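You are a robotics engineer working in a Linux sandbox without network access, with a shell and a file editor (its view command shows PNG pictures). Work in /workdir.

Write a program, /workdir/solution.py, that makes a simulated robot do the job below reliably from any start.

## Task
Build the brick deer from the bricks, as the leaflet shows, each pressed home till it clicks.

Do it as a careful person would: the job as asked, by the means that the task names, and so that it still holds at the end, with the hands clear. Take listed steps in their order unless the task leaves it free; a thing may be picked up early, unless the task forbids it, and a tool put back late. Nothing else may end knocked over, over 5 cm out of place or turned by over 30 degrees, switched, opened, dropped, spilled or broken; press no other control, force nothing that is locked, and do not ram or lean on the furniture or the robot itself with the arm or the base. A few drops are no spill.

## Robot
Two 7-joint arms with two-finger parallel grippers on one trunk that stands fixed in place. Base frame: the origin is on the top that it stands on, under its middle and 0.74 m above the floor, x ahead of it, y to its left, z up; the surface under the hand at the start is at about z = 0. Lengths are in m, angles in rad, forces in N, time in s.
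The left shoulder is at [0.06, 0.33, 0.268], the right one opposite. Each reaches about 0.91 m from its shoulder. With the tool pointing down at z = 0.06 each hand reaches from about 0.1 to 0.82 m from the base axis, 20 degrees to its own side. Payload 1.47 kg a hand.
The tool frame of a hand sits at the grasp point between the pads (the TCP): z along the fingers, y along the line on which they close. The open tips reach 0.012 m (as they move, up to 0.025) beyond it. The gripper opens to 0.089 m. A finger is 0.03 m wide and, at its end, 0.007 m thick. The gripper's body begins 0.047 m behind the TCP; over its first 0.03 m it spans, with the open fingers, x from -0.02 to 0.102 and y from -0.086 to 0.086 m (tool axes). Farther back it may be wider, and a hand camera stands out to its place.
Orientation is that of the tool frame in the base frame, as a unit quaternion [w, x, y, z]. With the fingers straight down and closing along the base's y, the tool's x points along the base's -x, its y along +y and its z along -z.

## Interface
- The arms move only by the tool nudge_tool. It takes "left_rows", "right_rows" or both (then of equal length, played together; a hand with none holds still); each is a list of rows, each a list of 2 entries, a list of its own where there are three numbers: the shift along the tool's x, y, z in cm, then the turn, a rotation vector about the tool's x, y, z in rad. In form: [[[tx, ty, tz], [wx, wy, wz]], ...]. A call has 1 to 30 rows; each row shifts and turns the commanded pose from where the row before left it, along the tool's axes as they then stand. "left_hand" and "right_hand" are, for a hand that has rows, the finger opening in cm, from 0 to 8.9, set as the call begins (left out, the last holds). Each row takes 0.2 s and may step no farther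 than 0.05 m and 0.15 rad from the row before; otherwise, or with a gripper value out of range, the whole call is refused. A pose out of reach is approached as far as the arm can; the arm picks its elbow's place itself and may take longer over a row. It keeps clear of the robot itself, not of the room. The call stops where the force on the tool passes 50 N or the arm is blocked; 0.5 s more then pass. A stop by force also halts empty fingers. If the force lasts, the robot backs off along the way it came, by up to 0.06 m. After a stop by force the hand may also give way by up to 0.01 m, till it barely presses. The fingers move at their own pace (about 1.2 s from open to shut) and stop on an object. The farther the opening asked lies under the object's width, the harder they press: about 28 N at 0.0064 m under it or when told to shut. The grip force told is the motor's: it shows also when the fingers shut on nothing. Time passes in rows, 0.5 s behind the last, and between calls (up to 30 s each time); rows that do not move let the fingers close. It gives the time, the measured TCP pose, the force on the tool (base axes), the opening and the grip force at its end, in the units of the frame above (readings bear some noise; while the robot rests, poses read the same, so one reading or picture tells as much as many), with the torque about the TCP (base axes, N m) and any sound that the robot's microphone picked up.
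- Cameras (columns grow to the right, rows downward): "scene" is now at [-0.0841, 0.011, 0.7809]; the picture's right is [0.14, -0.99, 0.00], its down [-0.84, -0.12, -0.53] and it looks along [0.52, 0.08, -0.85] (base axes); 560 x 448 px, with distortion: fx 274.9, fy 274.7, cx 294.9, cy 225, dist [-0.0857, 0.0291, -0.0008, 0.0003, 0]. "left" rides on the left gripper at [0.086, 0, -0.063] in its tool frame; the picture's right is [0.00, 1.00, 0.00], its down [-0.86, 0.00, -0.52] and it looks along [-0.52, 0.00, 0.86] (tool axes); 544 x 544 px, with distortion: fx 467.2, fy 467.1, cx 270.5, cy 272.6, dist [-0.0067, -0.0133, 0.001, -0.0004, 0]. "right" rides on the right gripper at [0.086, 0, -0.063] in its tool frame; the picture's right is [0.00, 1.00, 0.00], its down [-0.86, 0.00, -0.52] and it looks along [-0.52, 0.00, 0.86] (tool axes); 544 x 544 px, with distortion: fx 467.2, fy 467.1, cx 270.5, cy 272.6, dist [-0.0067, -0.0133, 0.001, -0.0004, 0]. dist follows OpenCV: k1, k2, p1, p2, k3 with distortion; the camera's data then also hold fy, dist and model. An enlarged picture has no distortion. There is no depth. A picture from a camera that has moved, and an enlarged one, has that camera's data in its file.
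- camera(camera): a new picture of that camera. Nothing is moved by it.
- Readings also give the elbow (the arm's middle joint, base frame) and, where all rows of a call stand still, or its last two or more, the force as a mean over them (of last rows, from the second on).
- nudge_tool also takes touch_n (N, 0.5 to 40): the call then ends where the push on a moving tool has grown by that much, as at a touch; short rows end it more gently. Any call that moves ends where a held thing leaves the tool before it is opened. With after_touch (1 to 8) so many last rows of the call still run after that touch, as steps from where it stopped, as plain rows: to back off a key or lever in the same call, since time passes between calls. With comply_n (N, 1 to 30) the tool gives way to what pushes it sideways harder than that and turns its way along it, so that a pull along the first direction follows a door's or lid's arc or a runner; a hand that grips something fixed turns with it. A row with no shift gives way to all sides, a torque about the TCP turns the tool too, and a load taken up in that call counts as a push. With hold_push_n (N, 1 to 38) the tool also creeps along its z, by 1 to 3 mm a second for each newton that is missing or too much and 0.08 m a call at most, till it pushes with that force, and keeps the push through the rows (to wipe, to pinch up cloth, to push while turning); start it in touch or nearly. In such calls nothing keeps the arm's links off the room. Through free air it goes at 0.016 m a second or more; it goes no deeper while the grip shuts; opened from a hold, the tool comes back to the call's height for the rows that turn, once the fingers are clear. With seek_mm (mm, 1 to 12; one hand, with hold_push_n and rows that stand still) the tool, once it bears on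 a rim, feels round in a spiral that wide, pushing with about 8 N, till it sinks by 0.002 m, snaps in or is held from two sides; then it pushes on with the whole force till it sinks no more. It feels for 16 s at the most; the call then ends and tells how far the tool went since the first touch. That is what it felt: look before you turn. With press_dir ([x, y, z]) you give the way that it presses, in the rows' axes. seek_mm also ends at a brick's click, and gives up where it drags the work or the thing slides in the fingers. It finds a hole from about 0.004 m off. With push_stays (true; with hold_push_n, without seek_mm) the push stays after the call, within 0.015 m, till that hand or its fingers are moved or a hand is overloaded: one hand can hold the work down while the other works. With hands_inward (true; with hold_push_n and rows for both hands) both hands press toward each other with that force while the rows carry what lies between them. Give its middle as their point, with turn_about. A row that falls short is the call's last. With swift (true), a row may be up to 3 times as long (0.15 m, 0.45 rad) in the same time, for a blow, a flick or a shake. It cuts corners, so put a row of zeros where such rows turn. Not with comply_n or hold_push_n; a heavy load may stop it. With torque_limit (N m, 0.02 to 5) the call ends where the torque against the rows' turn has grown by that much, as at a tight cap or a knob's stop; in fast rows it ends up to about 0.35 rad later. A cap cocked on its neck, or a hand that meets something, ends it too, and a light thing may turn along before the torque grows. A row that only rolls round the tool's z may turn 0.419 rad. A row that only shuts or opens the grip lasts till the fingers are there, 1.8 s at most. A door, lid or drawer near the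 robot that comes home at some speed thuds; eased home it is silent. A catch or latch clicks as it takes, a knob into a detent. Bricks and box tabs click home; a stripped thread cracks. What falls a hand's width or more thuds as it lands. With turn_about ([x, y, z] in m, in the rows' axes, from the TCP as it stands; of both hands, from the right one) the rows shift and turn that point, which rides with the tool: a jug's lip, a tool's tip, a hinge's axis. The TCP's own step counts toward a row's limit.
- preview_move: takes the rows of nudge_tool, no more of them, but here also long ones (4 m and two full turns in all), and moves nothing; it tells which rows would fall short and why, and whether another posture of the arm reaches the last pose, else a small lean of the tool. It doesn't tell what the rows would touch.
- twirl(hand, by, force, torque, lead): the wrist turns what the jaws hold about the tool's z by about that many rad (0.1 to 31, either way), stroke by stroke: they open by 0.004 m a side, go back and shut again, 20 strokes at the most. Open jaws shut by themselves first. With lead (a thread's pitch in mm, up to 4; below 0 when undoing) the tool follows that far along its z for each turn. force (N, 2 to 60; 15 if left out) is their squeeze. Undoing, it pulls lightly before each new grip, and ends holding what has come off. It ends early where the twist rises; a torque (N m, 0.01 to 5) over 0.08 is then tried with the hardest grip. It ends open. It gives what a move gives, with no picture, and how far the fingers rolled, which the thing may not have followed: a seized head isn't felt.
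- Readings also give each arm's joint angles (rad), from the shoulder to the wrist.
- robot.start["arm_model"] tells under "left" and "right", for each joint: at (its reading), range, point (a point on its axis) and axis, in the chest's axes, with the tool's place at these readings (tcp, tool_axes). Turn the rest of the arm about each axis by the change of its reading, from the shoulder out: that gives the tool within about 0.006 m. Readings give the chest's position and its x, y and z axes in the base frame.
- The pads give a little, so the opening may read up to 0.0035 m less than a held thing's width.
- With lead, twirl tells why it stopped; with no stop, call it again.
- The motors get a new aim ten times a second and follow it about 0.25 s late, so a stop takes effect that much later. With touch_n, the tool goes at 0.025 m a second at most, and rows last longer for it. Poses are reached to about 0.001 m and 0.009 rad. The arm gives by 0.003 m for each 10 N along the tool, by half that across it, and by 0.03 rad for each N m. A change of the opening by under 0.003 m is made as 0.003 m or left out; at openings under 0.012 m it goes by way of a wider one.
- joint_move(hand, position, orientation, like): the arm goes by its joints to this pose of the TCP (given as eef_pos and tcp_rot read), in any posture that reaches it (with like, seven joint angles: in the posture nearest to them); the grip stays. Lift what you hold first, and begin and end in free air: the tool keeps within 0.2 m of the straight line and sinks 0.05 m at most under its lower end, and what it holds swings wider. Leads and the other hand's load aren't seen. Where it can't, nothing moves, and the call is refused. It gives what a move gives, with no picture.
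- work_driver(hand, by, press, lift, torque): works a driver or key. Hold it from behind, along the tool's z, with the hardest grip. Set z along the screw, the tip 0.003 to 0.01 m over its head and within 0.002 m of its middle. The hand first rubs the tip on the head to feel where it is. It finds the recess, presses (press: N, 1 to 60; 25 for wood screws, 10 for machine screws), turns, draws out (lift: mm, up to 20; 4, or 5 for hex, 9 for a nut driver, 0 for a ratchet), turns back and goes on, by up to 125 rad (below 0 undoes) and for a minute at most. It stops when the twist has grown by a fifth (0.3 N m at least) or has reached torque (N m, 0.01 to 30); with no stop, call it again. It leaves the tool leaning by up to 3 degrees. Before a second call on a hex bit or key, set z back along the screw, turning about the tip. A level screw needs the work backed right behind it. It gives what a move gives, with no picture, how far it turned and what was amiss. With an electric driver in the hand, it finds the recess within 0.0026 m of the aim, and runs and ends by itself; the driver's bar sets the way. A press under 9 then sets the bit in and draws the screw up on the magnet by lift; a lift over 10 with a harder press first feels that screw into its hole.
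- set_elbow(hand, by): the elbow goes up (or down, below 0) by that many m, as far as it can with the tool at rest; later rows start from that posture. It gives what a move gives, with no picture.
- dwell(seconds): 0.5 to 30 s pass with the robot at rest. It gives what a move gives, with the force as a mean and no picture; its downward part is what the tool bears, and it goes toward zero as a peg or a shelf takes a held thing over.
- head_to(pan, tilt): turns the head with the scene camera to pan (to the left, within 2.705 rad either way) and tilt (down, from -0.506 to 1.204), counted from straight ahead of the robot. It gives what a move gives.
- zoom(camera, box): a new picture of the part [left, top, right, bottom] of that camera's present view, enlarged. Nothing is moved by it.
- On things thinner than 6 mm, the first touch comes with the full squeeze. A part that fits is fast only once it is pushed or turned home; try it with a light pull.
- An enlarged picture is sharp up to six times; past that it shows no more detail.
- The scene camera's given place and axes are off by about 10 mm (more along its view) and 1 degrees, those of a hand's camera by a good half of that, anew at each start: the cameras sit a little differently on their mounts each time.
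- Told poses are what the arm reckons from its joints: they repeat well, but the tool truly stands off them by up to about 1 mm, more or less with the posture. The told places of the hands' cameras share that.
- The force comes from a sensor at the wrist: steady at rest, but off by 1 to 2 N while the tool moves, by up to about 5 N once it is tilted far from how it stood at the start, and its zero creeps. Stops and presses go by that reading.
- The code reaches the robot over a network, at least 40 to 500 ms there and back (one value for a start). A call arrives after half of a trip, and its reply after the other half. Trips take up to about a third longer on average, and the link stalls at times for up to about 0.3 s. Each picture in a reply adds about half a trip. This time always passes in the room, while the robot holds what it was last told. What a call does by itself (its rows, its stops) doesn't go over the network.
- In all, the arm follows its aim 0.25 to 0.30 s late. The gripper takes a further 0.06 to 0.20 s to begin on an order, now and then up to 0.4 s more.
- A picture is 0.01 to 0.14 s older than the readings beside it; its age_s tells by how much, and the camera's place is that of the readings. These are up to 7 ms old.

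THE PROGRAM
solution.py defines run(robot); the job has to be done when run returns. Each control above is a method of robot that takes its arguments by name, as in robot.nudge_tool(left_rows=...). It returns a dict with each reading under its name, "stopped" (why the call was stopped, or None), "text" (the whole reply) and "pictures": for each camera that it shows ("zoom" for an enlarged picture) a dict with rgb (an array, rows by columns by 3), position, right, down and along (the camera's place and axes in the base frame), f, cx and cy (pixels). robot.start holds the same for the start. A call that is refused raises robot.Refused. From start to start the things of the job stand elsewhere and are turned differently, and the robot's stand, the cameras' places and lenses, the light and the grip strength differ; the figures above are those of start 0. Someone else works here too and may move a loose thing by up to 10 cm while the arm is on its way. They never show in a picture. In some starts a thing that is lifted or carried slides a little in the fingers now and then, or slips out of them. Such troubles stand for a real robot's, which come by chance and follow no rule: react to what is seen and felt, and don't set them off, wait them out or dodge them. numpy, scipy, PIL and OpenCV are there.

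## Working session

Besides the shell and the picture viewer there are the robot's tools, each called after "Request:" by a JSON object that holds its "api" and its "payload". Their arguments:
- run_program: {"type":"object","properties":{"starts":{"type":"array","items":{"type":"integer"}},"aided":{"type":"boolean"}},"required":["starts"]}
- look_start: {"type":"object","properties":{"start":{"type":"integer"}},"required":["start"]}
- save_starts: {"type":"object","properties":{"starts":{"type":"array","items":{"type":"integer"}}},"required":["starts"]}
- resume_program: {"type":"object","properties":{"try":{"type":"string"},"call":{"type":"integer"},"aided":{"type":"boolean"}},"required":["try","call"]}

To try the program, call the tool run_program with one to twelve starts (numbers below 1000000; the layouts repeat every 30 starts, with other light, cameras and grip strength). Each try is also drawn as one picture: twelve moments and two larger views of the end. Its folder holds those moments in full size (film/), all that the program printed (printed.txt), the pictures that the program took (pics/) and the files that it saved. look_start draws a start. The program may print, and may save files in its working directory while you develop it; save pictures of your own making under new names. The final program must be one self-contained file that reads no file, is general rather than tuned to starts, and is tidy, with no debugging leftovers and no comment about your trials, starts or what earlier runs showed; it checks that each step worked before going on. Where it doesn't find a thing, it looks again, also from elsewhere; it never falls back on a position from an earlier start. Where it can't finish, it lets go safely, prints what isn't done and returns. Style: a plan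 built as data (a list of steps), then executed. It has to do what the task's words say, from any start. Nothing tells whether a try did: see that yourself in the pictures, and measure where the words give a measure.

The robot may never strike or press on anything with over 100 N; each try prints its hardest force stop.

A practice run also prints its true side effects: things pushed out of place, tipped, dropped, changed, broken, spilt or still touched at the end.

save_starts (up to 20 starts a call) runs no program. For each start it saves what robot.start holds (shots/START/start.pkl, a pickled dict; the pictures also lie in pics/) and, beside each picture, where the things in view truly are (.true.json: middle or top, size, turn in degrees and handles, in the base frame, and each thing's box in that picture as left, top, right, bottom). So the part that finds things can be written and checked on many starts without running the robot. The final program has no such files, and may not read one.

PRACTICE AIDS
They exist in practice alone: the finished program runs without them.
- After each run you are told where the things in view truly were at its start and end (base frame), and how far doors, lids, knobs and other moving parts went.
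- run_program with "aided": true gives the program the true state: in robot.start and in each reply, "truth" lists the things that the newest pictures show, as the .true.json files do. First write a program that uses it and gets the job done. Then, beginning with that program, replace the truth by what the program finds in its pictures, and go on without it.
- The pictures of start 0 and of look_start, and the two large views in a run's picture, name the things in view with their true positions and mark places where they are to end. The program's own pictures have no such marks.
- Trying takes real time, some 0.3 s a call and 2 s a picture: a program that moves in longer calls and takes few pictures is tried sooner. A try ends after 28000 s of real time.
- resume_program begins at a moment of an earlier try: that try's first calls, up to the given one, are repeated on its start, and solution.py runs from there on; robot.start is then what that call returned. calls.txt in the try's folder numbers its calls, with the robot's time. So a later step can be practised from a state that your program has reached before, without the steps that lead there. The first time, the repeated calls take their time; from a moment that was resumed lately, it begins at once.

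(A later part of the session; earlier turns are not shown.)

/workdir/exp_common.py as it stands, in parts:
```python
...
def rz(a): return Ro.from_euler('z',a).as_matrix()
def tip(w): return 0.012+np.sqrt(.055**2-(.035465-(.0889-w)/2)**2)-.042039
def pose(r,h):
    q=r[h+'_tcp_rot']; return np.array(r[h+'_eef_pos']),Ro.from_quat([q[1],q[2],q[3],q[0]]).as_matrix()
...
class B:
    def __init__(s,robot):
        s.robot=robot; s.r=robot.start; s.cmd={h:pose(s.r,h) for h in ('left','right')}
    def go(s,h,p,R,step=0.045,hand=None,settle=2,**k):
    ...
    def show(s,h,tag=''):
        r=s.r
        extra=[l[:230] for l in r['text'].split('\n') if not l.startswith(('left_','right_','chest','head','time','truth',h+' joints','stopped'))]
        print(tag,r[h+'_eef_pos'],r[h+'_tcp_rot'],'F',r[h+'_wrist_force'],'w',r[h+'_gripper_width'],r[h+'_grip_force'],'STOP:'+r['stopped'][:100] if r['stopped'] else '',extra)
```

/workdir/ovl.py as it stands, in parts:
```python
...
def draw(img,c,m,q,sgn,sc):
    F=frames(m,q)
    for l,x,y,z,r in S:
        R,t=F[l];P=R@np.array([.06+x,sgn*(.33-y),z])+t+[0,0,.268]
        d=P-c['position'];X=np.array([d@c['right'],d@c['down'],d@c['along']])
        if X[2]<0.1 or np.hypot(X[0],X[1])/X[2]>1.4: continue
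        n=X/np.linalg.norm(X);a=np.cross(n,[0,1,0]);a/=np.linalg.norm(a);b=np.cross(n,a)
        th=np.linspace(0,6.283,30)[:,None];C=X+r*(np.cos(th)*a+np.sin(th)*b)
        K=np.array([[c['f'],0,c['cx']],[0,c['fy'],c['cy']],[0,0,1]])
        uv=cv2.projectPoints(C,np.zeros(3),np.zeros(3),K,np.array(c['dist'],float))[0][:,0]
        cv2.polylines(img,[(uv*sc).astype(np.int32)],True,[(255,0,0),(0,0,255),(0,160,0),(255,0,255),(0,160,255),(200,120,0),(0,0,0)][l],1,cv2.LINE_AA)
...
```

View /tmp/a.png

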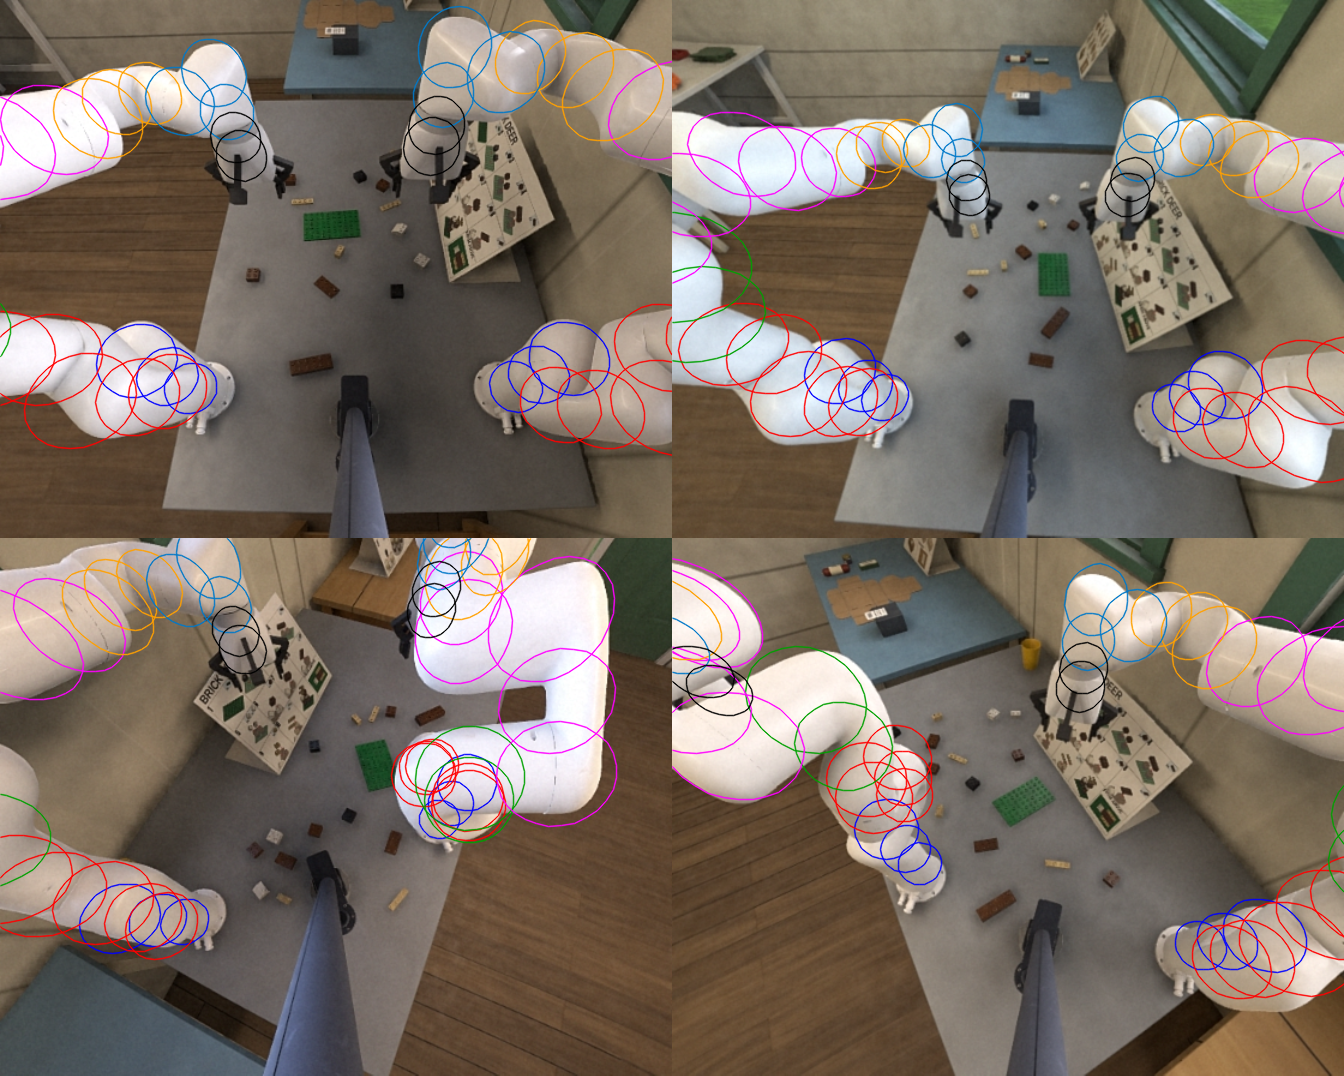

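```bash
cd /workdir; mkdir -p src
cat > build.sh <<'E'
#!/bin/bash
# build.sh [extra files appended for experiments]
cd /workdir; python3 - "$@" <<'P'
import glob,sys
text='\n\n'.join(open(f).read().rstrip('\n')+'\n' for f in sorted(glob.glob('src/*.py')))
open('dev.py','w').write(text)
for f in sys.argv[1:]: text+='\n\n'+open(f).read()
open('solution.py','w').write(text)
P
E
chmod +x build.sh
cat > src/10_base.py <<'E'
"""Builds the brick deer of the leaflet on its base plate."""

import itertools
from collections import namedtuple

import cv2
import numpy as np
from scipy.optimize import least_squares
from scipy.spatial.transform import Rotation

PITCH = 0.016
BRICK = 0.0192
PLATE = 0.0064
STUD_HEIGHT = 0.0044
STUD_RADIUS = 0.0047
BORE_RADIUS = 0.003
PLAY = 0.0001
SLOPE_LIP = 0.004


# ---------------------------------------------------------------- poses

def pose(position=(0, 0, 0), turn=(0, 0, 0)):
    """A 4x4 pose from a position and a rotation vector."""
    result = np.eye(4)
    result[:3, :3] = cv2.Rodrigues(np.array(turn, float))[0]
    result[:3, 3] = position
    return result


def flat(x, y, yaw, z=0.0):
    return pose((x, y, z), (0, 0, yaw))


def inverse(frame):
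    result = np.eye(4)
    result[:3, :3] = frame[:3, :3].T
    result[:3, 3] = -frame[:3, :3].T @ frame[:3, 3]
    return result


def apply(frame, points):
    return np.asarray(points) @ frame[:3, :3].T + frame[:3, 3]


def turn_of(frame):
    return Rotation.from_matrix(frame[..., :3, :3]).as_rotvec()


def yaw_of(frame):
    return np.arctan2(frame[1, 0], frame[0, 0])


def raised(frame, height):
    return pose((0, 0, height)) @ frame


def gap(first, second):
    """Distance and angle between two poses."""
    step = inverse(first) @ second
    return np.linalg.norm(step[:3, 3]), np.linalg.norm(turn_of(step))


def unit(vectors):
    return vectors / np.maximum(np.linalg.norm(vectors, axis=-1, keepdims=True), 1e-12)
E
cat > src/20_solids.py <<'E'
# ---------------------------------------------------------------- solids

class Solid:
    """A convex (x, z) profile drawn out along y, with hollow studs on it and points along its edges."""

    def __init__(self, profile, width, studs=(), spacing=0.002):
        profile = np.array(profile, float)
        count = len(profile)
        self.corners = np.array([(x, side * width / 2, z) for side in (-1, 1) for x, z in profile])
        self.studs = np.array(studs, float).reshape(-1, 3)
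        sides = unit(np.roll(profile, -1, 0) - profile)
        self.normals = np.array([(dz, 0, -dx) for dx, dz in sides] + [(0, 1, 0), (0, -1, 0)], float)
        self.offsets = (self.corners @ self.normals.T).max(0)
        self.low, self.high = self.corners.min(0), self.corners.max(0)
        self.size = self.high - self.low
        self.middle = (self.low + self.high) / 2
        pairs = [(i, i + count) for i in range(count)]
        pairs += [(i + k, (i + 1) % count + k) for i in range(count) for k in (0, count)]
        points, tangents = [], []
        for a, b in self.corners[np.array(pairs)]:
            steps = max(int(np.linalg.norm(b - a) / spacing), 2)
            points.append(a + np.outer((np.arange(steps) + 0.5) / steps, b - a))
            tangents.append(np.tile(unit(b - a), (steps, 1)))
        straight = sum(map(len, points))
        hull = [self.corners]
        for stud in self.studs:
            for radius in (BORE_RADIUS, STUD_RADIUS):
                steps = max(int(6 * radius / spacing), 6)
                angle = (np.arange(steps) + 0.5) * 2 * np.pi / steps
                ring = np.c_[np.cos(angle), np.sin(angle), 0 * angle]
                points.append(stud + radius * ring + (0, 0, STUD_HEIGHT))
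                tangents.append(np.cross((0, 0, 1), ring))
            hull.append(points[-1])
        self.points, self.tangents, self.hull = np.vstack(points), np.vstack(tangents), np.vstack(hull)
        self.on_stud = np.arange(len(self.points)) >= straight

    def hides(self, eye, points):
        """Which of the points are hidden from the eye (all in the solid's own frame)."""
        rays = eye - points
        rays = unit(rays)
        reach = np.linalg.norm(eye - points, axis=1)
        room = self.offsets - 0.00005 - points @ self.normals.T
        rate = rays @ self.normals.T
        cut = room / np.where(np.abs(rate) < 1e-9, 1e-9, rate)
        enter = np.where(rate <= -1e-9, cut, 0).max(1)
        leave = np.minimum(np.where(rate > -1e-9, cut, np.inf).min(1), reach)
        hidden = leave > np.maximum(enter, 0)
        if len(self.studs):
            rise = np.where(np.abs(rays[:, 2]) < 1e-6, 1e-6, rays[:, 2])
            ends = (self.high[2] + np.array([[0], [STUD_HEIGHT - 0.0002]]) - points[:, 2]) / rise
            first, last = np.maximum(ends.min(0), 0), ends.max(0)
            test = np.flatnonzero(~hidden & (last > 0))
            apart = self.studs[None, :, :2] - points[test, None, :2]
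            way = rays[test, None, :2]
            nearest = (apart * way).sum(2) / np.maximum((way * way).sum(2), 1e-9)
            nearest = np.clip(nearest, first[test, None], last[test, None])
            hidden[test] = (np.linalg.norm(apart - nearest[..., None] * way, axis=2) < STUD_RADIUS + 0.0003).any(1)
        return hidden


def block(length, width, height, studs=(), spacing=0.002):
    half = length / 2
    return Solid([(-half, 0), (half, 0), (half, height), (-half, height)], width, studs, spacing)


def studded(columns, rows, height, spacing=0.002):
    studs = [((i - (columns - 1) / 2) * PITCH, (j - (rows - 1) / 2) * PITCH, height)
             for i in range(columns) for j in range(rows)]
    return block(columns * PITCH - 2 * PLAY, rows * PITCH - 2 * PLAY, height, studs, spacing)


def sloped():
    half = PITCH - PLAY
    profile = [(-half, 0), (half, 0), (half, SLOPE_LIP), (0, BRICK), (-half, BRICK)]
    return Solid(profile, 2 * half, [(-PITCH / 2, side * PITCH / 2, BRICK) for side in (-1, 1)])


Body = namedtuple("Body", "solid pose")
Kind = namedtuple("Kind", "solid colour symmetry")

BASE = studded(10, 6, PLATE, 0.003)
TWO_BY_TWO = studded(2, 2, BRICK)
KINDS = {
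    "black 2x2": Kind(TWO_BY_TWO, "black", 4),
    "brown 2x2": Kind(TWO_BY_TWO, "brown", 4),
    "white 2x2": Kind(TWO_BY_TWO, "white", 4),
    "white slope": Kind(sloped(), "white", 1),
    "brown 2x3": Kind(studded(3, 2, BRICK), "brown", 2),
    "brown 2x6": Kind(studded(6, 2, BRICK), "brown", 2),
    "brown 2x4 plate": Kind(studded(4, 2, PLATE), "brown", 2),
    "beige 1x2": Kind(studded(2, 1, BRICK), "beige", 2),
    "beige 1x4 plate": Kind(studded(4, 1, PLATE), "beige", 2),
}


def finger_reach(opening):
    """How far the fingertips stand beyond the TCP; they swing on 55 mm links."""
    return np.sqrt(0.055 ** 2 - (opening / 2 - 0.009) ** 2) - 0.03


PAD = block(0.031, 0.008, 0.07, spacing=0.05)
RIB = block(0.02, 0.015, 0.06, spacing=0.05)
KNUCKLE = block(0.03, 0.05, 0.05, spacing=0.05)


def fingers(tool, opening):
    """The fingers as bodies, for what they hide from a camera."""
    bodies = []
    for side in (-1, 1):
        for solid, behind in ((PAD, 0.0), (RIB, 0.009), (KNUCKLE, 0.036)):
            place = (0, side * (opening + solid.size[1]) / 2, finger_reach(opening) - behind - solid.size[2])
            bodies.append(Body(solid, tool @ pose(place)))
    return bodies


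def moved(frame, bodies):
    return [Body(body.solid, frame @ body.pose) for body in bodies]


def hidden_by(bodies, eye, points):
    hidden = np.zeros(len(points), bool)
    for body in bodies:
        back = inverse(body.pose)
        rest = np.flatnonzero(~hidden)
        hidden[rest] = body.solid.hides(apply(back, eye), apply(back, points[rest]))
    return hidden
E
cat > src/30_vision.py <<'E'
# ---------------------------------------------------------------- pictures and edge fitting

def told_pose(picture):
    frame = np.eye(4)
    axes = np.c_[picture["right"], picture["down"], picture["along"]]
    frame[:3, :3] = Rotation.from_matrix(axes).as_matrix()
    frame[:3, 3] = picture["position"]
    return frame


class View:
    """A picture without distortion, with its camera and its edge strengths."""

    def __init__(self, picture, correction=np.eye(4)):
        self.f = picture["f"]
        self.centre = np.array([picture["cx"], picture["cy"]])
        self.told = told_pose(picture)
        self.pose = self.told @ correction
        self.rgb = np.asarray(picture["rgb"])
        self.shape = np.array(self.rgb.shape[1::-1])
        if picture.get("dist") is not None:
            lens = np.array([[self.f, 0, picture["cx"]], [0, picture["fy"], picture["cy"]], [0, 0, 1]])
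            ideal = np.array([[self.f, 0, picture["cx"]], [0, self.f, picture["cy"]], [0, 0, 1]])
            maps = cv2.initUndistortRectifyMap(lens, np.array(picture["dist"], float), None, ideal,
                                               self.rgb.shape[1::-1], cv2.CV_32FC1)
            self.rgb = cv2.remap(self.rgb, *maps, cv2.INTER_CUBIC, borderMode=cv2.BORDER_REPLICATE)
        self.smooth = cv2.GaussianBlur(self.rgb.astype(np.float32), (0, 0), 0.8)
        across = cv2.Scharr(self.smooth, -1, 1, 0, scale=1 / 32)
        down = cv2.Scharr(self.smooth, -1, 0, 1, scale=1 / 32)
        self.tensor = np.dstack([(across * across).sum(2), (across * down).sum(2), (down * down).sum(2)])
        self.slope = np.sqrt(self.tensor[..., 0] + self.tensor[..., 2])
        self.noise = max(float(np.percentile(self.slope, 35)), 0.4)

    @property
    def eye(self):
        return self.pose[:3, 3]

    def project(self, points):
        local = (points - self.eye) @ self.pose[:3, :3]
        return self.centre + self.f * local[..., :2] / np.maximum(local[..., 2:], 1e-3)

    def ground(self, pixels, height=0.0):
        """Where the rays of these pixels meet a level plane."""
        slant = (np.asarray(pixels, float) - self.centre) / self.f
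        rays = slant @ self.pose[:3, :2].T + self.pose[:3, 2]
        return self.eye + rays * (height - self.eye[2]) / np.minimum(rays[..., 2:], -1e-3)

    def shows(self, pixels, margin=3):
        return ((pixels >= margin) & (pixels <= self.shape - 1 - margin)).all(-1)

    def scale(self, point):
        """Pixels to the metre at this point."""
        return self.f / max((point - self.eye) @ self.pose[:3, 2], 0.02)

    def normals(self, points, tangents):
        along = unit(self.project(points + 1e-4 * tangents) - self.project(points))
        return np.stack([-along[..., 1], along[..., 0]], -1)

    def edge_strength(self, pixels, normals):
        """Strength of an edge across these normals, in units of the picture's grain."""
        xx, xy, yy = np.moveaxis(sample(self.tensor, pixels), -1, 0)
        across = xx * normals[..., 0] ** 2 + 2 * xy * normals[..., 0] * normals[..., 1] + yy * normals[..., 1] ** 2
        return np.sqrt(np.maximum(across - 2 * (xx + yy - across), 0)) / self.noise


def sample(image, pixels):
    listed = pixels.reshape(-1, 2).astype(np.float32)
    padded = np.zeros((len(listed) // 1024 + 1, 1024, 2), np.float32)
    padded.reshape(-1, 2)[:len(listed)] = listed
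    values = cv2.remap(image, padded, None, cv2.INTER_LINEAR)
    return values.reshape(-1, *image.shape[2:])[:len(listed)].reshape(pixels.shape[:-1] + image.shape[2:])


Outline = namedtuple("Outline", "points tangents owner on_stud")
Matches = namedtuple("Matches", "points normals targets weights")
Fit = namedtuple("Fit", "pose support outline agrees")


def outline(view, model, frame, covers=()):
    """The model's edge points that the view shows, in the model's frame."""
    points = np.vstack([apply(body.pose, body.solid.points) for body in model])
    tangents = np.vstack([body.solid.tangents @ body.pose[:3, :3].T for body in model])
    owner = np.concatenate([np.full(len(body.solid.points), i) for i, body in enumerate(model)])
    on_stud = np.concatenate([body.solid.on_stud for body in model])
    placed = apply(frame, points)
    end_on = np.abs((unit(placed - view.eye) * (tangents @ frame[:3, :3].T)).sum(1)) > 0.97
    keep = np.flatnonzero(view.shows(view.project(placed), 4) & ~end_on)
    keep = keep[~hidden_by(moved(frame, model) + list(covers), view.eye, placed[keep])]
    return Outline(points[keep], tangents[keep], owner[keep], on_stud[keep])


def match_edges(view, lines, frame, reach):
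    """For each outline point, the likeliest edge within reach pixels along its normal."""
    placed = apply(frame, lines.points)
    pixels = view.project(placed)
    normals = view.normals(placed, lines.tangents @ frame[:3, :3].T)
    steps = np.arange(-np.ceil(reach) - 1, np.ceil(reach) + 2)
    tangents = normals[:, None, ::-1] * (1, -1)
    probes = pixels[:, None] + steps[:, None] * normals[:, None]
    strength = sum(view.edge_strength(probes + side * tangents, normals[:, None]) for side in (-1.5, 0, 1.5)) / 3
    inner = strength[:, 1:-1]
    peak = (inner >= strength[:, :-2]) & (inner > strength[:, 2:]) & (inner > 1.5)
    clarity = inner ** 2 / (inner ** 2 + 12)
    best = (peak * clarity * inner ** 0.25 * np.exp(-(steps[1:-1] / reach) ** 2)).argmax(1)
    rows = np.arange(len(best))
    before, here, after = (strength[rows, best + k] for k in range(3))
    shift = steps[best + 1] + 0.5 * (before - after) / np.minimum(before - 2 * here + after, -1e-6) * peak[rows, best]
    return Matches(lines.points, normals, (normals * pixels).sum(1) + shift, peak[rows, best] * clarity[rows, best])


def misses(view, matches, frame):
    return (view.project(apply(frame, matches.points)) * matches.normals).sum(1) - matches.targets


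def fit(view, model, guess, freedom, reach, covers=()):
    """Moves a model onto the picture's edges.

    freedom: how far (m, rad) it is expected to be from the guess along and about its own axes;
    reach: how far (m) from their places its edges are first looked for.
    """
    frame, change = guess, np.zeros(6)
    stiffness = np.diag(np.maximum(freedom, 1e-7) ** -2.0)
    scale = view.scale(apply(guess, apply(model[-1].pose, model[-1].solid.middle)))
    finest = max(2.0, 0.0004 * scale)
    widths = np.geomspace(max(reach * scale, finest), finest, 5)
    for stage, width in enumerate(widths):
        if stage % 2 == 0:
            lines = outline(view, model, frame, covers)
            if len(lines.points) < 12:
                return Fit(guess, 0.0, lines, np.zeros(len(lines.points)))
        matches = match_edges(view, lines, frame, width)
        for tolerance in (1.2 * width, 0.9 * width, 0.7 * width):
            error = misses(view, matches, frame)
            nudged = [misses(view, matches, frame @ pose(step[:3], step[3:])) for step in 1e-5 * np.eye(6)]
            slopes = (np.transpose(nudged) - error[:, None]) / 1e-5
            weights = matches.weights * np.maximum(1 - (error / tolerance) ** 2, 0) ** 2 / width ** 2
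            change -= np.linalg.solve(slopes.T @ (weights[:, None] * slopes) + stiffness,
                                      slopes.T @ (weights * error) + stiffness @ change)
            frame = guess @ pose(change[:3], change[3:])
    agrees = matches.weights * np.exp(-(misses(view, matches, frame) / (0.7 * finest)) ** 2)
    return Fit(frame, float(agrees.mean()), lines, agrees)
E
./build.sh
cat > dv.py <<'E'
import json,pickle,glob,sys,time
from dev import *
np.set_printoptions(precision=4,suppress=True,linewidth=170)
def load(f):
    c=json.load(open(f[:-4]+'.json')); c['rgb']=cv2.imread(f)[...,::-1].copy(); return c
def drawfit(img,view,ft,sc=1):
    uv=view.project(apply(ft.pose,ft.outline.points))
    for (u,v),a in zip(uv,ft.agrees):
        cv2.circle(img,(int(((u+.5)*sc-.5)*16),int(((v+.5)*sc-.5)*16)),16,(0,255,255) if a>0.4 else (0,0,255),-1,cv2.LINE_AA,4)
def canvas(view,sc=1): return cv2.resize(view.rgb[...,::-1],None,fx=sc,fy=sc,interpolation=cv2.INTER_CUBIC)
def grid(ims,n,f='/tmp/a.png'):
    ims=list(ims)
    while len(ims)%n: ims.append(ims[0]*0)
    cv2.imwrite(f,np.vstack([np.hstack(ims[i:i+n]) for i in range(0,len(ims),n)]))
def p6(T): return np.r_[T[:3,3]*1000,np.degrees(turn_of(T))].round(2)
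E
cat > t1.py <<'E'
from dv import *
d='runs/008_start0/pics/'
fs=sorted(glob.glob(d+'*left.png')+glob.glob(d+'*zoom.png'));print([f[-12:] for f in fs])
st=pickle.load(open('shots/0/start.pkl','rb'))
tool0=np.eye(4);q=st['left_tcp_rot'];tool0[:3,:3]=Rotation.from_quat(q[1:]+q[:1]).as_matrix();tool0[:3,3]=st['left_eef_pos']
mount=inverse(tool0)@told_pose(st['pictures']['left'])
ims=[]
for f in fs[2:4]:
    v=View(load(f));tool=v.told@inverse(mount)
    held=tool@pose((0,0,0.033),(0,np.pi,0))
    cov=fingers(tool,0.0317)
    best=None;t=time.time()
    for dx in (-.006,0,.006):
      for dy in (-.006,0,.006):
        ft=fit(v,[Body(BASE,np.eye(4))],flat(.468+dx,.031+dy,np.radians(8)),[.01,.01,.01,.03,.03,.03],0.005,cov+[Body(TWO_BY_TWO,held)])
        if best is None or ft.support>best.support: best=ft
    print((time.time()-t)/9,best.support,p6(best.pose),v.noise)
    corr=inverse(v.told)@flat(.468,.031,np.radians(8))@inverse(best.pose)@v.told
    v.pose=v.told@corr;print('corr',p6(corr))
    ft=fit(v,[Body(BASE,np.eye(4))],flat(.468,.031,np.radians(8)),[.01,.01,.01,.03,.03,.03],0.002,cov+[Body(TWO_BY_TWO,held)])
    fh=fit(v,[Body(TWO_BY_TWO,np.eye(4))],held,[.01,.01,.01,.03,.03,.03],0.003,cov)
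    print(fh.support,p6(inverse(held)@fh.pose))
    img=canvas(v,1.5);drawfit(img,v,ft,1.5);drawfit(img,v,fh,1.5)
    for b in cov: cv2.polylines(img,[cv2.convexHull((v.project(apply(b.pose,b.solid.corners))*1.5).astype(np.int32))],True,(255,255,0))
    ims.append(img)
grid(ims,2)
E
python3 t1.py
```

```text
['000_left.png', '006_left.png', '010_left.png', '011_zoom.png', '028_left.png', '034_left.png', '038_left.png', '039_zoom.png', '056_left.png', '062_left.png', '066_left.png', '067_zoom.png', '075_left.png']
0.026938756306966145 0.6945837760118536 [466.51  34.33  -1.49   0.21  -0.32   7.72] 1.4554017782211304
corr [-3.67  2.66 -0.93  0.33 -0.01 -0.34]
0.5471926311450144 [ 1.62  0.55 -0.81  0.13 -0.16  0.4 ]
0.01782568295796712 0.6928890202542534 [466.24  34.35  -1.25   0.27  -0.2    7.77] 1.755946159362793
corr [-3.45  2.39 -0.53  0.21 -0.1  -0.33]
0.6393061388627563 [ 1.72  0.54 -0.93  0.06 -0.42  0.28]
```

View /tmp/a.png

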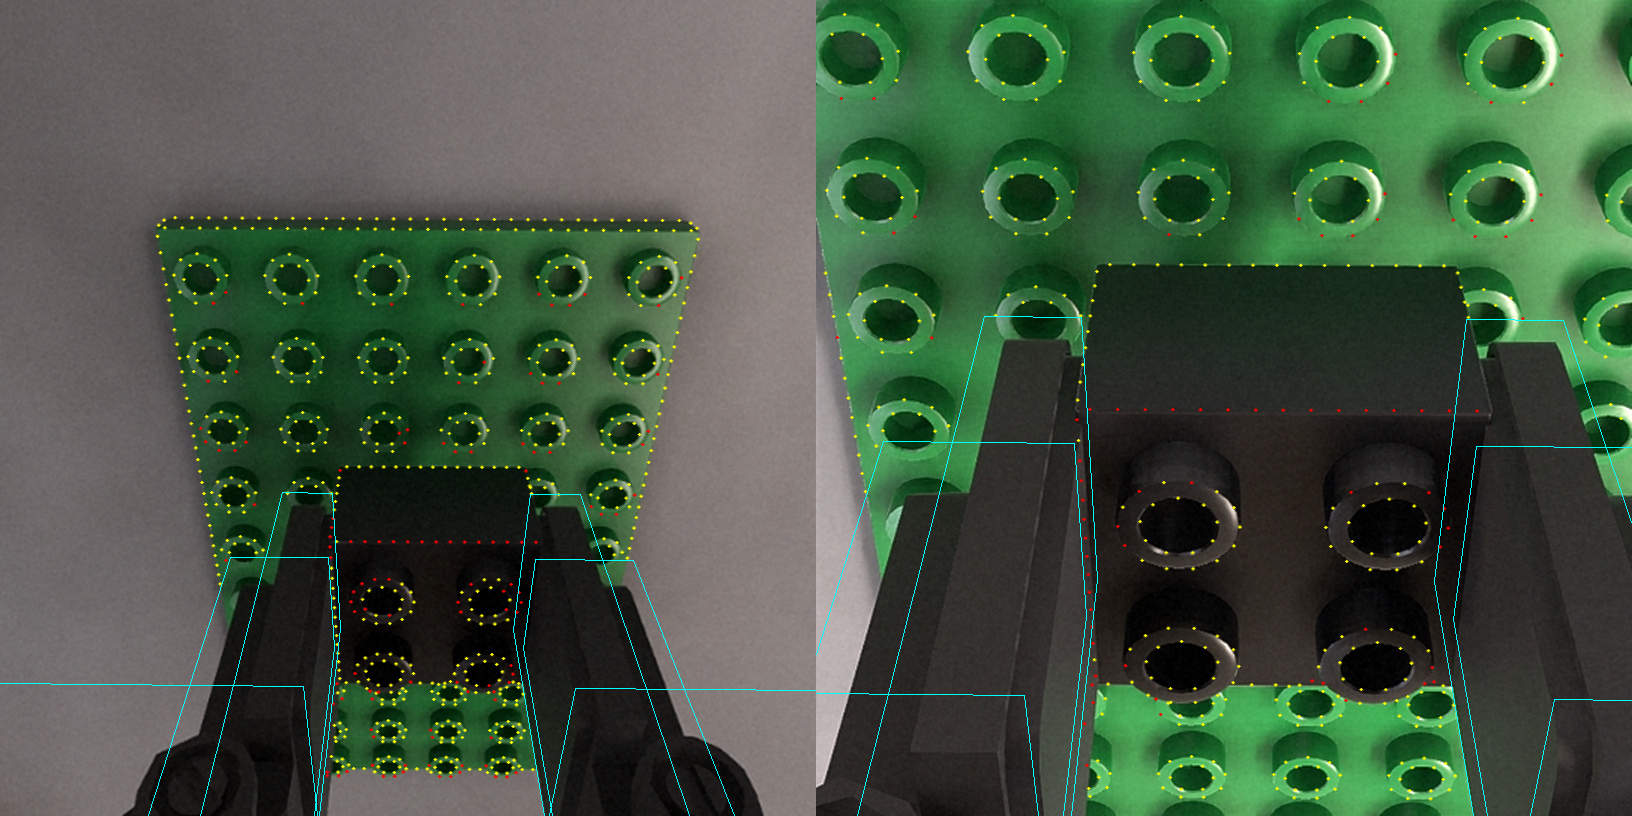

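```bash
cd /workdir; cat > t2.py <<'E'
from dv import *
import dev
d='runs/008_start0/pics/'
st=pickle.load(open('shots/0/start.pkl','rb'))
tool0=np.eye(4);q=st['left_tcp_rot'];tool0[:3,:3]=Rotation.from_quat(q[1:]+q[:1]).as_matrix();tool0[:3,3]=st['left_eef_pos']
mount=inverse(tool0)@told_pose(st['pictures']['left'])
corr=pose(np.array([-3.45,2.39,-.53])/1000,np.radians([.21,-.1,-.33]))
def dims(v,solid,ft):
    m=match_edges(v,ft.outline,ft.pose,4)
    P=m.points;on=ft.outline.on_stud
    near=solid.studs[np.linalg.norm(P[:,None,:2]-solid.studs[None,:,:2],axis=2).argmin(1)]
    rad=P-near;rad[:,2]=0;r=np.linalg.norm(rad,axis=1);rad=unit(rad)
    bore=on&(r<.0038);outer=on&~bore
    side=np.sign(P)*(np.abs(np.abs(P)-solid.high)<1e-6)*[1,1,0]
    def res(x):
        Q=P+bore[:,None]*(rad*x[6]+[0,0,x[7]])+outer[:,None]*(rad*x[8]+[0,0,x[9]])+(~on)[:,None]*side*x[10]
        return m.weights*misses(v,m._replace(points=Q),ft.pose@pose(x[:3],x[3:6]))
    s=least_squares(res,np.zeros(11),x_scale=1e-3,loss='cauchy',f_scale=.5)
    print('bore r,h',1000*(s.x[6:8]+[BORE_RADIUS,STUD_HEIGHT]),'outer',1000*(s.x[8:10]+[STUD_RADIUS,STUD_HEIGHT]),'play',1000*(PLAY-s.x[10]),'med',np.median(np.abs(s.fun)), 'dpose',s.x[:3]*1000)
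for f,pl in (('010_left',(.468,.031)),('011_zoom',(.468,.031)),('028_left',(.470,.029)),('038_left',(.47,.029)),('039_zoom',(.47,.029)),('056_left',(.473,.027)),('066_left',(.473,.027)),('067_zoom',(.473,.027))):
    v=View(load(d+f+'.png'),corr);tool=v.told@inverse(mount)
    held=tool@pose((-.0016,0,0.034),(0,np.pi,0));cov=fingers(tool,0.0317)
    ft=fit(v,[Body(BASE,np.eye(4))],flat(*pl,np.radians(8)),[.01,.01,.01,.03,.03,.03],0.003,cov+[Body(TWO_BY_TWO,held)])
    print(f,ft.support,p6(ft.pose));dims(v,BASE,ft)
    fh=fit(v,[Body(TWO_BY_TWO,np.eye(4))],held,[.01,.01,.01,.03,.03,.03],0.003,cov)
    if fh.support>.4: print('  held',fh.support,p6(inverse(held)@fh.pose));dims(v,TWO_BY_TWO,fh)
E
python3 t2.py
```

```text
010_left 0.7301278087133553 [468.28  30.99  -0.24  -0.07  -0.13   7.95]
bore r,h [2.8996 4.1923] outer [4.5758 4.0931] play 0.31806947514953265 med 0.17922599445258602 dpose [-0.2762 -0.0054  0.4667]
  held 0.5471175032750857 [ 0.23  0.57 -0.12  0.07 -0.27  0.36]
bore r,h [2.9325 4.2379] outer [4.6226 4.1097] play 0.46289207105652613 med 0.21808120554932042 dpose [-1.3769 -0.0513  1.2944]
011_zoom 0.7598361963749001 [468.02  30.98   0.    -0.01  -0.     7.97]
bore r,h [   2.9193 -106.2624] outer [   4.6073 -106.2656] play 40.50089066937583 med 0.14774110518801947 dpose [ -0.1426   0.0778 110.637 ]
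  held 0.6368953012423964 [ 0.13  0.54  0.08  0.06 -0.42  0.27]
bore r,h [2.9063 4.01  ] outer [4.614  4.0047] play 0.3883697146129431 med 0.26861410740357344 dpose [-1.3417 -0.0651  1.3426]
028_left 0.6906642920941853 [470.5   28.84  -0.01  -0.09  -0.11   7.83]
bore r,h [2.9097 4.1293] outer [4.565  4.0027] play 0.31050128239805186 med 0.13237007124761033 dpose [-0.3115  0.002   0.567 ]
038_left 0.6773896567431387 [470.45  28.98   0.17  -0.09  -0.07   7.82]
bore r,h [2.9135 4.1454] outer [4.5671 3.9954] play 0.30778787174009686 med 0.14558653214936035 dpose [-0.2816 -0.014   0.5334]
  held 0.5806634334063114 [-1.66  0.5   0.24 -0.04 -0.19  0.37]
bore r,h [2.9354 4.1191] outer [4.6101 4.0376] play 0.40143814251846105 med 0.27835507613322985 dpose [-1.2948 -0.0067  1.2797]
039_zoom 0.6251899192390846 [470.34  29.     0.33  -0.08  -0.06   7.84]
bore r,h [2.9266 4.1512] outer [4.5973 4.1169] play 0.3160008794229801 med 0.14736140456818242 dpose [-0.0945 -0.0202  0.3591]
  held 0.6586700799840777 [-1.6   0.42  0.32 -0.18 -0.34  0.08]
bore r,h [2.9235 4.2999] outer [4.6088 4.2737] play 0.18333044900919657 med 0.21194942399391842 dpose [-0.3868  0.0089  0.407 ]
056_left 0.6468907779513297 [473.43  27.01   0.13  -0.21  -0.12   7.84]
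bore r,h [2.9076 4.1615] outer [4.5598 4.0104] play 0.333634285460889 med 0.117036327570937 dpose [-0.3706  0.0278  0.6364]
066_left 0.5584563414723354 [472.83  27.01   0.17  -0.06  -0.05   7.86]
bore r,h [ 2.9558 11.4929] outer [ 4.5816 11.3875] play -2.6046979370547305 med 0.12833905330648607 dpose [-0.0331 -0.0622 -7.0407]
  held 0.601571245169448 [ 0.    0.59 -1.35  0.17 -0.22  0.48]
bore r,h [2.9173 4.5057] outer [4.6109 4.398 ] play 0.11287308270749843 med 0.16725289328469786 dpose [-0.0123  0.0081  0.0459]
067_zoom 0.751185743179469 [472.85  27.06   0.34  -0.09   0.09   7.88]
bore r,h [2.9436 6.0213] outer [4.6127 6.044 ] play -0.4309050192439272 med 0.17301576485565862 dpose [ 0.0511 -0.0152 -1.7907]
  held 0.6837901231719979 [-0.19  0.54 -1.15  0.05 -0.02  0.15]
bore r,h [2.9286 4.2556] outer [4.6076 4.2392] play 0.18177324612882026 med 0.21565622497414544 dpose [-0.4587 -0.0468  0.5165]
```

```bash
cd /workdir; sed -i 's/^STUD_HEIGHT = .*/STUD_HEIGHT = 0.00415/; s/^STUD_RADIUS = .*/STUD_RADIUS = 0.0046/; s/^BORE_RADIUS = .*/BORE_RADIUS = 0.00292/; s/^PLAY = .*/PLAY = 0.00025/' src/10_base.py
sed -i 's/^def pose(r,h)/def rpose(r,h)/; s/pose(s\.r,h)/rpose(s.r,h)/g; s/^DOWN=/DOWN3=/' exp_common.py
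cat > e1.py <<'E'
def p6(T): return np.r_[T[:3,3]*1000,np.degrees(turn_of(T))].round(2)
def run(robot):
    b=B(robot);h='left';st=robot.start
    tool0=np.eye(4);tool0[:3,3],tool0[:3,:3]=rpose(st,h)
    mount=inverse(tool0)@told_pose(st['pictures']['left'])
    corr=pose(np.array([-3.45,2.39,-.53])/1000,np.radians([.21,-.1,-.33]))
    S=dict(plate=flat(.468,.031,np.radians(8)),model=[Body(BASE,np.eye(4))])
    def pick(x,y,yaw,w=0.032,lift=0.008):
        R=rz(np.radians(yaw))@DOWN3
        b.go(h,[x,y,0.12],R,hand=w*100+2.2)
        b.go(h,[x,y,tip(w)+lift],R,step=0.02)
        b.rows(h,[Z],hand=0); S['held']=pose((0,0,b.r['left_eef_pos'][2]),(0,np.pi,0))
        b.go(h,[x,y,0.12],R)
    def look(slot):
        v=View(robot.zoom(camera=h,box=[110,190,430,510])['pictures']['zoom'],corr);tool=v.told@inverse(mount)
        cov=fingers(tool,0.0317)
        fh=fit(v,[Body(TWO_BY_TWO,np.eye(4))],tool@S['held'],[.005,.002,.005,.01,.03,.01],0.003,cov)
        ft=fit(v,S['model'],S['plate'],[.01,.01,.002,.005,.005,.03],0.003,cov+[Body(TWO_BY_TWO,fh.pose)])
        S['held']=inverse(tool)@fh.pose;S['plate']=ft.pose
        rel=inverse(ft.pose@slot)@fh.pose
        return tool,rel,(round(fh.support,2),round(ft.support,2))
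    def goT(T,**k): return b.go(h,T[:3,3],T[:3,:3],**k)
    def cmdT():
        T=np.eye(4);T[:3,3],T[:3,:3]=b.cmd[h];return T
    def want(slot,off,z): return S['plate']@slot@pose((off[0],off[1],z),(0,0,off[2]))@inverse(S['held'])
    def place(slot,offs):
        goT(want(slot,(0,0,0),0.08));goT(want(slot,(0,0,0),0.012));look(slot)
        for off in offs:
            goT(want(slot,off,0.009));tool,rel,su=look(slot)
            T=want(slot,off,0.007)@inverse(tool)@cmdT(); goT(T)
            goT(raised(T,-0.009),step=0.001,touch_n=4,settle=0)
            tool,rel,su=look(slot);print(off,'touch',p6(rel),su,b.r['left_wrist_force'],'click' in b.r['text'])
            T=cmdT()
            for d in ((0.002,) if off is not offs[-1] else (.001,.002,.003,.004,.005,.006,.007,.008,.01,.012)):
                goT(raised(T,-d),step=0.001,settle=3)
                b.show(h,f'   deeper {d}')
                if 'click' in b.r['text']: break
            tool,rel,su=look(slot);print('   ->',p6(rel),su,p6(S['held'])[:3])
        b.rows(h,[Z],hand=5); goT(raised(cmdT(),0.06)); S['model'].append(Body(TWO_BY_TWO,slot)); r=robot.camera(camera=h)
        print([(t['centre'],t['yaw']) for t in r['truth'] if abs(t['centre'][0]-.47)<.06 and abs(t['centre'][1]-.03)<.03])
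    pick(0.276,0.102,0); place(flat(-.032,0,0,PLATE),[(0.0015,0,0),(0.001,0,0),(0,0.001,0),(0.0005,0,0),(0,0,0)])
    pick(0.197,0.099,1); place(flat(-.032,0,0,PLATE+BRICK),[(-0.001,0,0),(0,0,.05),(0,0,0)])
E
./build.sh exp_common.py e1.py
cat > last.sh <<'E'
#!/bin/bash
ls -d /workdir/runs/* | tail -${1:-1}
E
chmod +x last.sh
```

```text
(no output)
```

Request:
{"api": "run_program", "payload": {"starts": [0], "aided": true}}

```text
start 0: the program ran to its end; ended at 147 s after 94 calls; force stops 1, the hardest at 51 N; side effects: none; picture: runs/010_start0/film.png
truly, at the start (base frame, m): green base plate middle [0.468, 0.031, 0.005], turned 8.0 degrees; black two-by-two brick middle [0.276, 0.102, 0.012], turned -90.0 degrees; black two-by-two brick middle [0.648, 0.003, 0.012], turned 15.0 degrees; brown two-by-two brick middle [0.197, 0.099, 0.012], turned -179.0 degrees; brown two-by-two brick middle [0.838, -0.197, 0.012], turned 128.0 degrees; brown two-by-six brick middle [0.212, -0.011, 0.012], turned 40.0 degrees; white two-by-two sloped brick middle [0.635, 0.242, 0.012], turned -117.0 degrees; white two-by-two brick middle [0.675, -0.059, 0.012], turned -5.0 degrees; brown two-by-two brick middle [0.614, -0.115, 0.012], turned -20.0 degrees; brown two-by-three brick middle [0.757, -0.084, 0.012], turned -57.0 degrees; brown two-by-four building plate middle [0.5, -0.116, 0.005], turned -19.0 degrees; beige one-by-two brick middle [0.735, -0.012, 0.012], turned -51.0 degrees; beige one-by-two brick middle [0.455, 0.172, 0.012], turned 44.0 degrees; beige one-by-four building plate middle [0.403, -0.161, 0.005], turned 116.0 degrees; beige one-by-four building plate middle [0.743, 0.126, 0.005], turned -24.0 degrees; leaflet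 middle [0.434, -0.35, 0.133], turned 178.0 degrees
truly, at the end (base frame, m): green base plate middle [0.463, 0.038, 0.005], turned 3.0 degrees; black two-by-two brick middle [0.343, 0.146, 0.012], turned -90.0 degrees; black two-by-two brick middle [0.648, 0.003, 0.012], turned 15.0 degrees; brown two-by-two brick middle [0.433, 0.026, 0.022], turned -169.0 degrees; brown two-by-two brick middle [0.838, -0.197, 0.012], turned 128.0 degrees; brown two-by-six brick middle [0.212, -0.011, 0.012], turned 40.0 degrees; white two-by-two brick middle [0.675, -0.059, 0.012], turned -5.0 degrees; brown two-by-two brick middle [0.614, -0.115, 0.012], turned -20.0 degrees; brown two-by-three brick middle [0.757, -0.084, 0.012], turned -57.0 degrees; brown two-by-four building plate middle [0.5, -0.116, 0.005], turned -19.0 degrees; beige one-by-two brick middle [0.735, -0.012, 0.012], turned -51.0 degrees; beige one-by-two brick middle [0.455, 0.172, 0.012], turned 44.0 degrees; beige one-by-four building plate middle [0.403, -0.161, 0.005], turned 116.0 degrees; beige one-by-four building plate middle [0.743, 0.126, 0.005], turned -24.0 degrees; leaflet middle [0.434, -0.35, 0.133], turned 178.0 degrees
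 44.4] w 0.0 21.7  ['stops so far: 1, the hardest at 51 N']
   -> [ 4.9  -0.85  1.94 -0.25 -0.3   0.39] (0.07, 0.62) [ 7.03 -0.92 25.86]
[([0.463, 0.038, 0.005], 3.0)]
(-0.001, 0, 0) touch [-1.65 -0.26 -1.89 -0.25  0.28 -0.81] (0.66, 0.11) [0.0, 0.0, -0.2] False
   deeper 0.002 [0.4332, 0.0256, 0.0534] [-0.003, -0.082, 0.997, -0.001] F [-0.1, -0.2, 0.0] w 0.0317 27.7  ['stops so far: 1, the hardest at 51 N']
   -> [-1.91 -0.48 -3.87 -0.26  0.2  -1.17] (0.65, 0.1) [ 0.17  0.4  32.34]
(0, 0, 0.05) touch [ 0.66 -0.37 -2.11 -0.06  0.04  2.79] (0.64, 0.13) [0.2, -0.4, 0.0] False
   deeper 0.002 [0.4345, 0.0254, 0.0534] [0.001, -0.119, 0.993, 0.002] F [-0.1, 0.0, 0.0] w 0.0317 28.1  ['stops so far: 1, the hardest at 51 N']
   -> [ 0.67 -0.8  -4.65 -0.08 -0.01  1.96] (0.65, 0.14) [ 0.17  0.4  32.34]
(0, 0, 0) touch [ 0.11 -0.02 -1.69 -0.26  0.21  0.1 ] (0.64, 0.13) [0.1, -0.2, -0.2] False
   deeper 0.001 [0.433, 0.026, 0.0555] [0.001, -0.102, 0.995, 0.001] F [0.0, 0.0, -0.2] w 0.0317 27.9  ['stops so far: 1, the hardest at 51 N']
   deeper 0.002 [0.4332, 0.0259, 0.0542] [0.001, -0.102, 0.995, 0.001] F [0.1, 0.1, -0.1] w 0.0317 28.0  ['stops so far: 1, the hardest at 51 N']
   deeper 0.003 [0.4331, 0.0259, 0.0532] [0.001, -0.102, 0.995, 0.001] F [0.0, -0.2, 0.0] w 0.0317 28.0  ['stops so far: 1, the hardest at 51 N']
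   deeper 0.004 [0.4331, 0.0259, 0.0521] [0.001, -0.102, 0.995, 0.001] F [0.1, -0.1, 0.0] w 0.0317 27.9  ['stops so far: 1, the hardest at 51 N']
   deeper 0.005 [0.4331, 0.0258, 0.0509] [0.001, -0.102, 0.995, 0.001] F [0.2, -0.1, -0.1] w 0.0317 28.1  ['stops so far: 1, the hardest at 51 N']
   deeper 0.006 [0.4332, 0.026, 0.0501] [0.001, -0.102, 0.995, 0.001] F [0.3, -0.1, -0.1] w 0.0317 28.0  ['stops so far: 1, the hardest at 51 N']
   deeper 0.007 [0.4332, 0.0257, 0.0489] [0.001, -0.102, 0.995, 0.001] F [0.1, 0.0, 0.3] w 0.0317 27.8  ['stops so far: 1, the hardest at 51 N']
   deeper 0.008 [0.4332, 0.0258, 0.0481] [0.001, -0.102, 0.995, 0.001] F [0.0, -0.4, -0.3] w 0.0317 27.9  ['stops so far: 1, the hardest at 51 N']
   deeper 0.01 [0.4332, 0.0259, 0.0456] [0.001, -0.102, 0.995, 0.001] F [0.1, 0.1, -0.1] w 0.0317 28.0  ['stops so far: 1, the hardest at 51 N']
   deeper 0.012 [0.4331, 0.0257, 0.0435] [0.001, -0.102, 0.995, 0.001] F [0.3, -0.2, 0.2] w 0.0317 28.0  ['stops so far: 1, the hardest at 51 N']
   -> [ -0.69  -0.28 -13.16  -0.27   0.15   0.43] (0.66, 0.13) [ 0.25  0.39 32.32]
[([0.463, 0.038, 0.005], 3.0), ([0.433, 0.026, 0.022], -169.0)]
```

```bash
cd /workdir; cut -c1-210 $(./last.sh)/printed.txt | head -24
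```

```text
(0.0015, 0, 0) touch [-2.14 -0.99 -0.76  0.09 -0.04  0.29] (0.06, 0.58) [0.0, -0.2, 0.2] False
   deeper 0.002 [0.4397, 0.0264, 0.0348] [0.0, -0.073, 0.997, -0.001] F [-0.1, 0.1, 2.7] w 0.0 21.5  []
   -> [-3.26 -1.47  0.92  0.07  0.21  0.3 ] (0.08, 0.59) [ 6.87 -0.73 27.17]
(0.001, 0, 0) touch [ 0.87  0.07  3.39  0.   -0.31 -0.23] (0.08, 0.6) [0.1, -0.3, 0.7] False
   deeper 0.002 [0.4448, 0.0286, 0.0348] [0.002, -0.067, 0.998, -0.001] F [-0.9, 0.8, 4.7] w 0.0 21.2  []
   -> [ 1.02 -0.01  3.25 -0.08 -0.34 -0.15] (0.08, 0.61) [ 7.42 -0.92 24.85]
(0, 0.001, 0) touch [ 1.18  0.51  3.2  -0.07 -0.7   0.49] (0.09, 0.61) [0.0, 0.0, 0.5] False
   deeper 0.002 [0.4438, 0.0293, 0.0349] [0.001, -0.072, 0.997, -0.001] F [-0.8, 0.7, 4.5] w 0.0 21.1  []
   -> [ 1.14  0.45  3.27 -0.13 -0.63  0.51] (0.1, 0.6) [ 7.21 -0.96 24.86]
(0.0005, 0, 0) touch [ 1.13 -0.76  3.66 -0.14  0.83 -0.02] (0.07, 0.63) [-0.5, 0.0, 0.4] False
   deeper 0.002 [0.4452, 0.028, 0.0347] [-0.001, -0.067, 0.998, -0.001] F [0.1, 0.7, 3.8] w 0.0 21.7  []
   -> [ 1.01 -0.75  3.34 -0.23  1.22  0.06] (0.08, 0.62) [ 8.25 -0.96 24.8 ]
(0, 0, 0) touch [ 0.83  0.41  3.28 -0.18 -0.04  0.07] (0.07, 0.62) [0.5, -0.1, 0.3] False
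   deeper 0.001 [0.4431, 0.0293, 0.0352] [0.016, -0.067, 0.998, 0.001] F [-0.1, 0.4, 2.7] w 0.0 21.8  []
   deeper 0.002 [0.4432, 0.0293, 0.0352] [0.017, -0.067, 0.998, 0.0] F [-0.6, -0.5, 4.6] w 0.0 21.5  []
   deeper 0.003 [0.4432, 0.0293, 0.0352] [0.016, -0.067, 0.998, 0.0] F [-1.7, 0.4, 6.6] w 0.0 21.3  []
   deeper 0.004 [0.4433, 0.0293, 0.0352] [0.016, -0.067, 0.998, 0.0] F [-2.2, 1.1, 8.9] w 0.0 20.9  []
   deeper 0.005 [0.4439, 0.0289, 0.0352] [0.016, -0.067, 0.998, 0.0] F [-1.8, 1.7, 10.6] w 0.0 21.3  []
   deeper 0.006 [0.444, 0.0284, 0.035] [0.015, -0.062, 0.998, 0.005] F [-3.6, 2.6, 21.0] w 0.0 21.1  []
   deeper 0.007 [0.4442, 0.0286, 0.0349] [0.015, -0.066, 0.998, 0.003] F [-7.4, 5.7, 35.0] w 0.0 22.0  []
   deeper 0.008 [0.4444, 0.0286, 0.0349] [0.011, -0.066, 0.998, 0.003] F [0.1, 0.4, 1.5] w 0.0 21.7 STOP:stopped in row 8 (left hand): the force on the tool passed its limit at 51 N (the readings are from  ['st
   deeper 0.01 [0.4446, 0.0283, 0.0349] [0.014, -0.067, 0.998, 0.0] F [-4.2, 4.3, 20.8] w 0.0 22.3  ['stops so far: 1, the hardest at 51 N']
   deeper 0.012 [0.4451, 0.0278, 0.0348] [0.016, -0.066, 0.998, 0.0] F [-8.2, 7.6, 44.4] w 0.0 21.7  ['stops so far: 1, the hardest at 51 N']
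   -> [ 4.9  -0.85  1.94 -0.25 -0.3   0.39] (0.07, 0.62) [ 7.03 -0.92 25.86]
```

```bash
cd /workdir
python3 - <<'E'
s=open('e1.py').read()
s=s.replace("""        b.go(h,[x,y,0.12],R,hand=w*100+2.2)
""","""        b.go(h,[x,y,0.12],R,hand=w*100+2.2)
        r=robot.camera(camera=h);t=min((t for t in r['truth'] if 'two-by-two' in t['name']),key=lambda t:np.hypot(t['centre'][0]-x,t['centre'][1]-y));x,y=t['centre'][:2]
        b.go(h,[x,y,0.07],R)
""").replace("def run(robot):","LOG=open('log.txt','w',1)\nimport builtins\ndef print(*a): builtins.print(*a,file=LOG)\ndef run(robot):")
open('e1.py','w').write(s)
E
./build.sh exp_common.py e1.py
```

```text
(no output)
```

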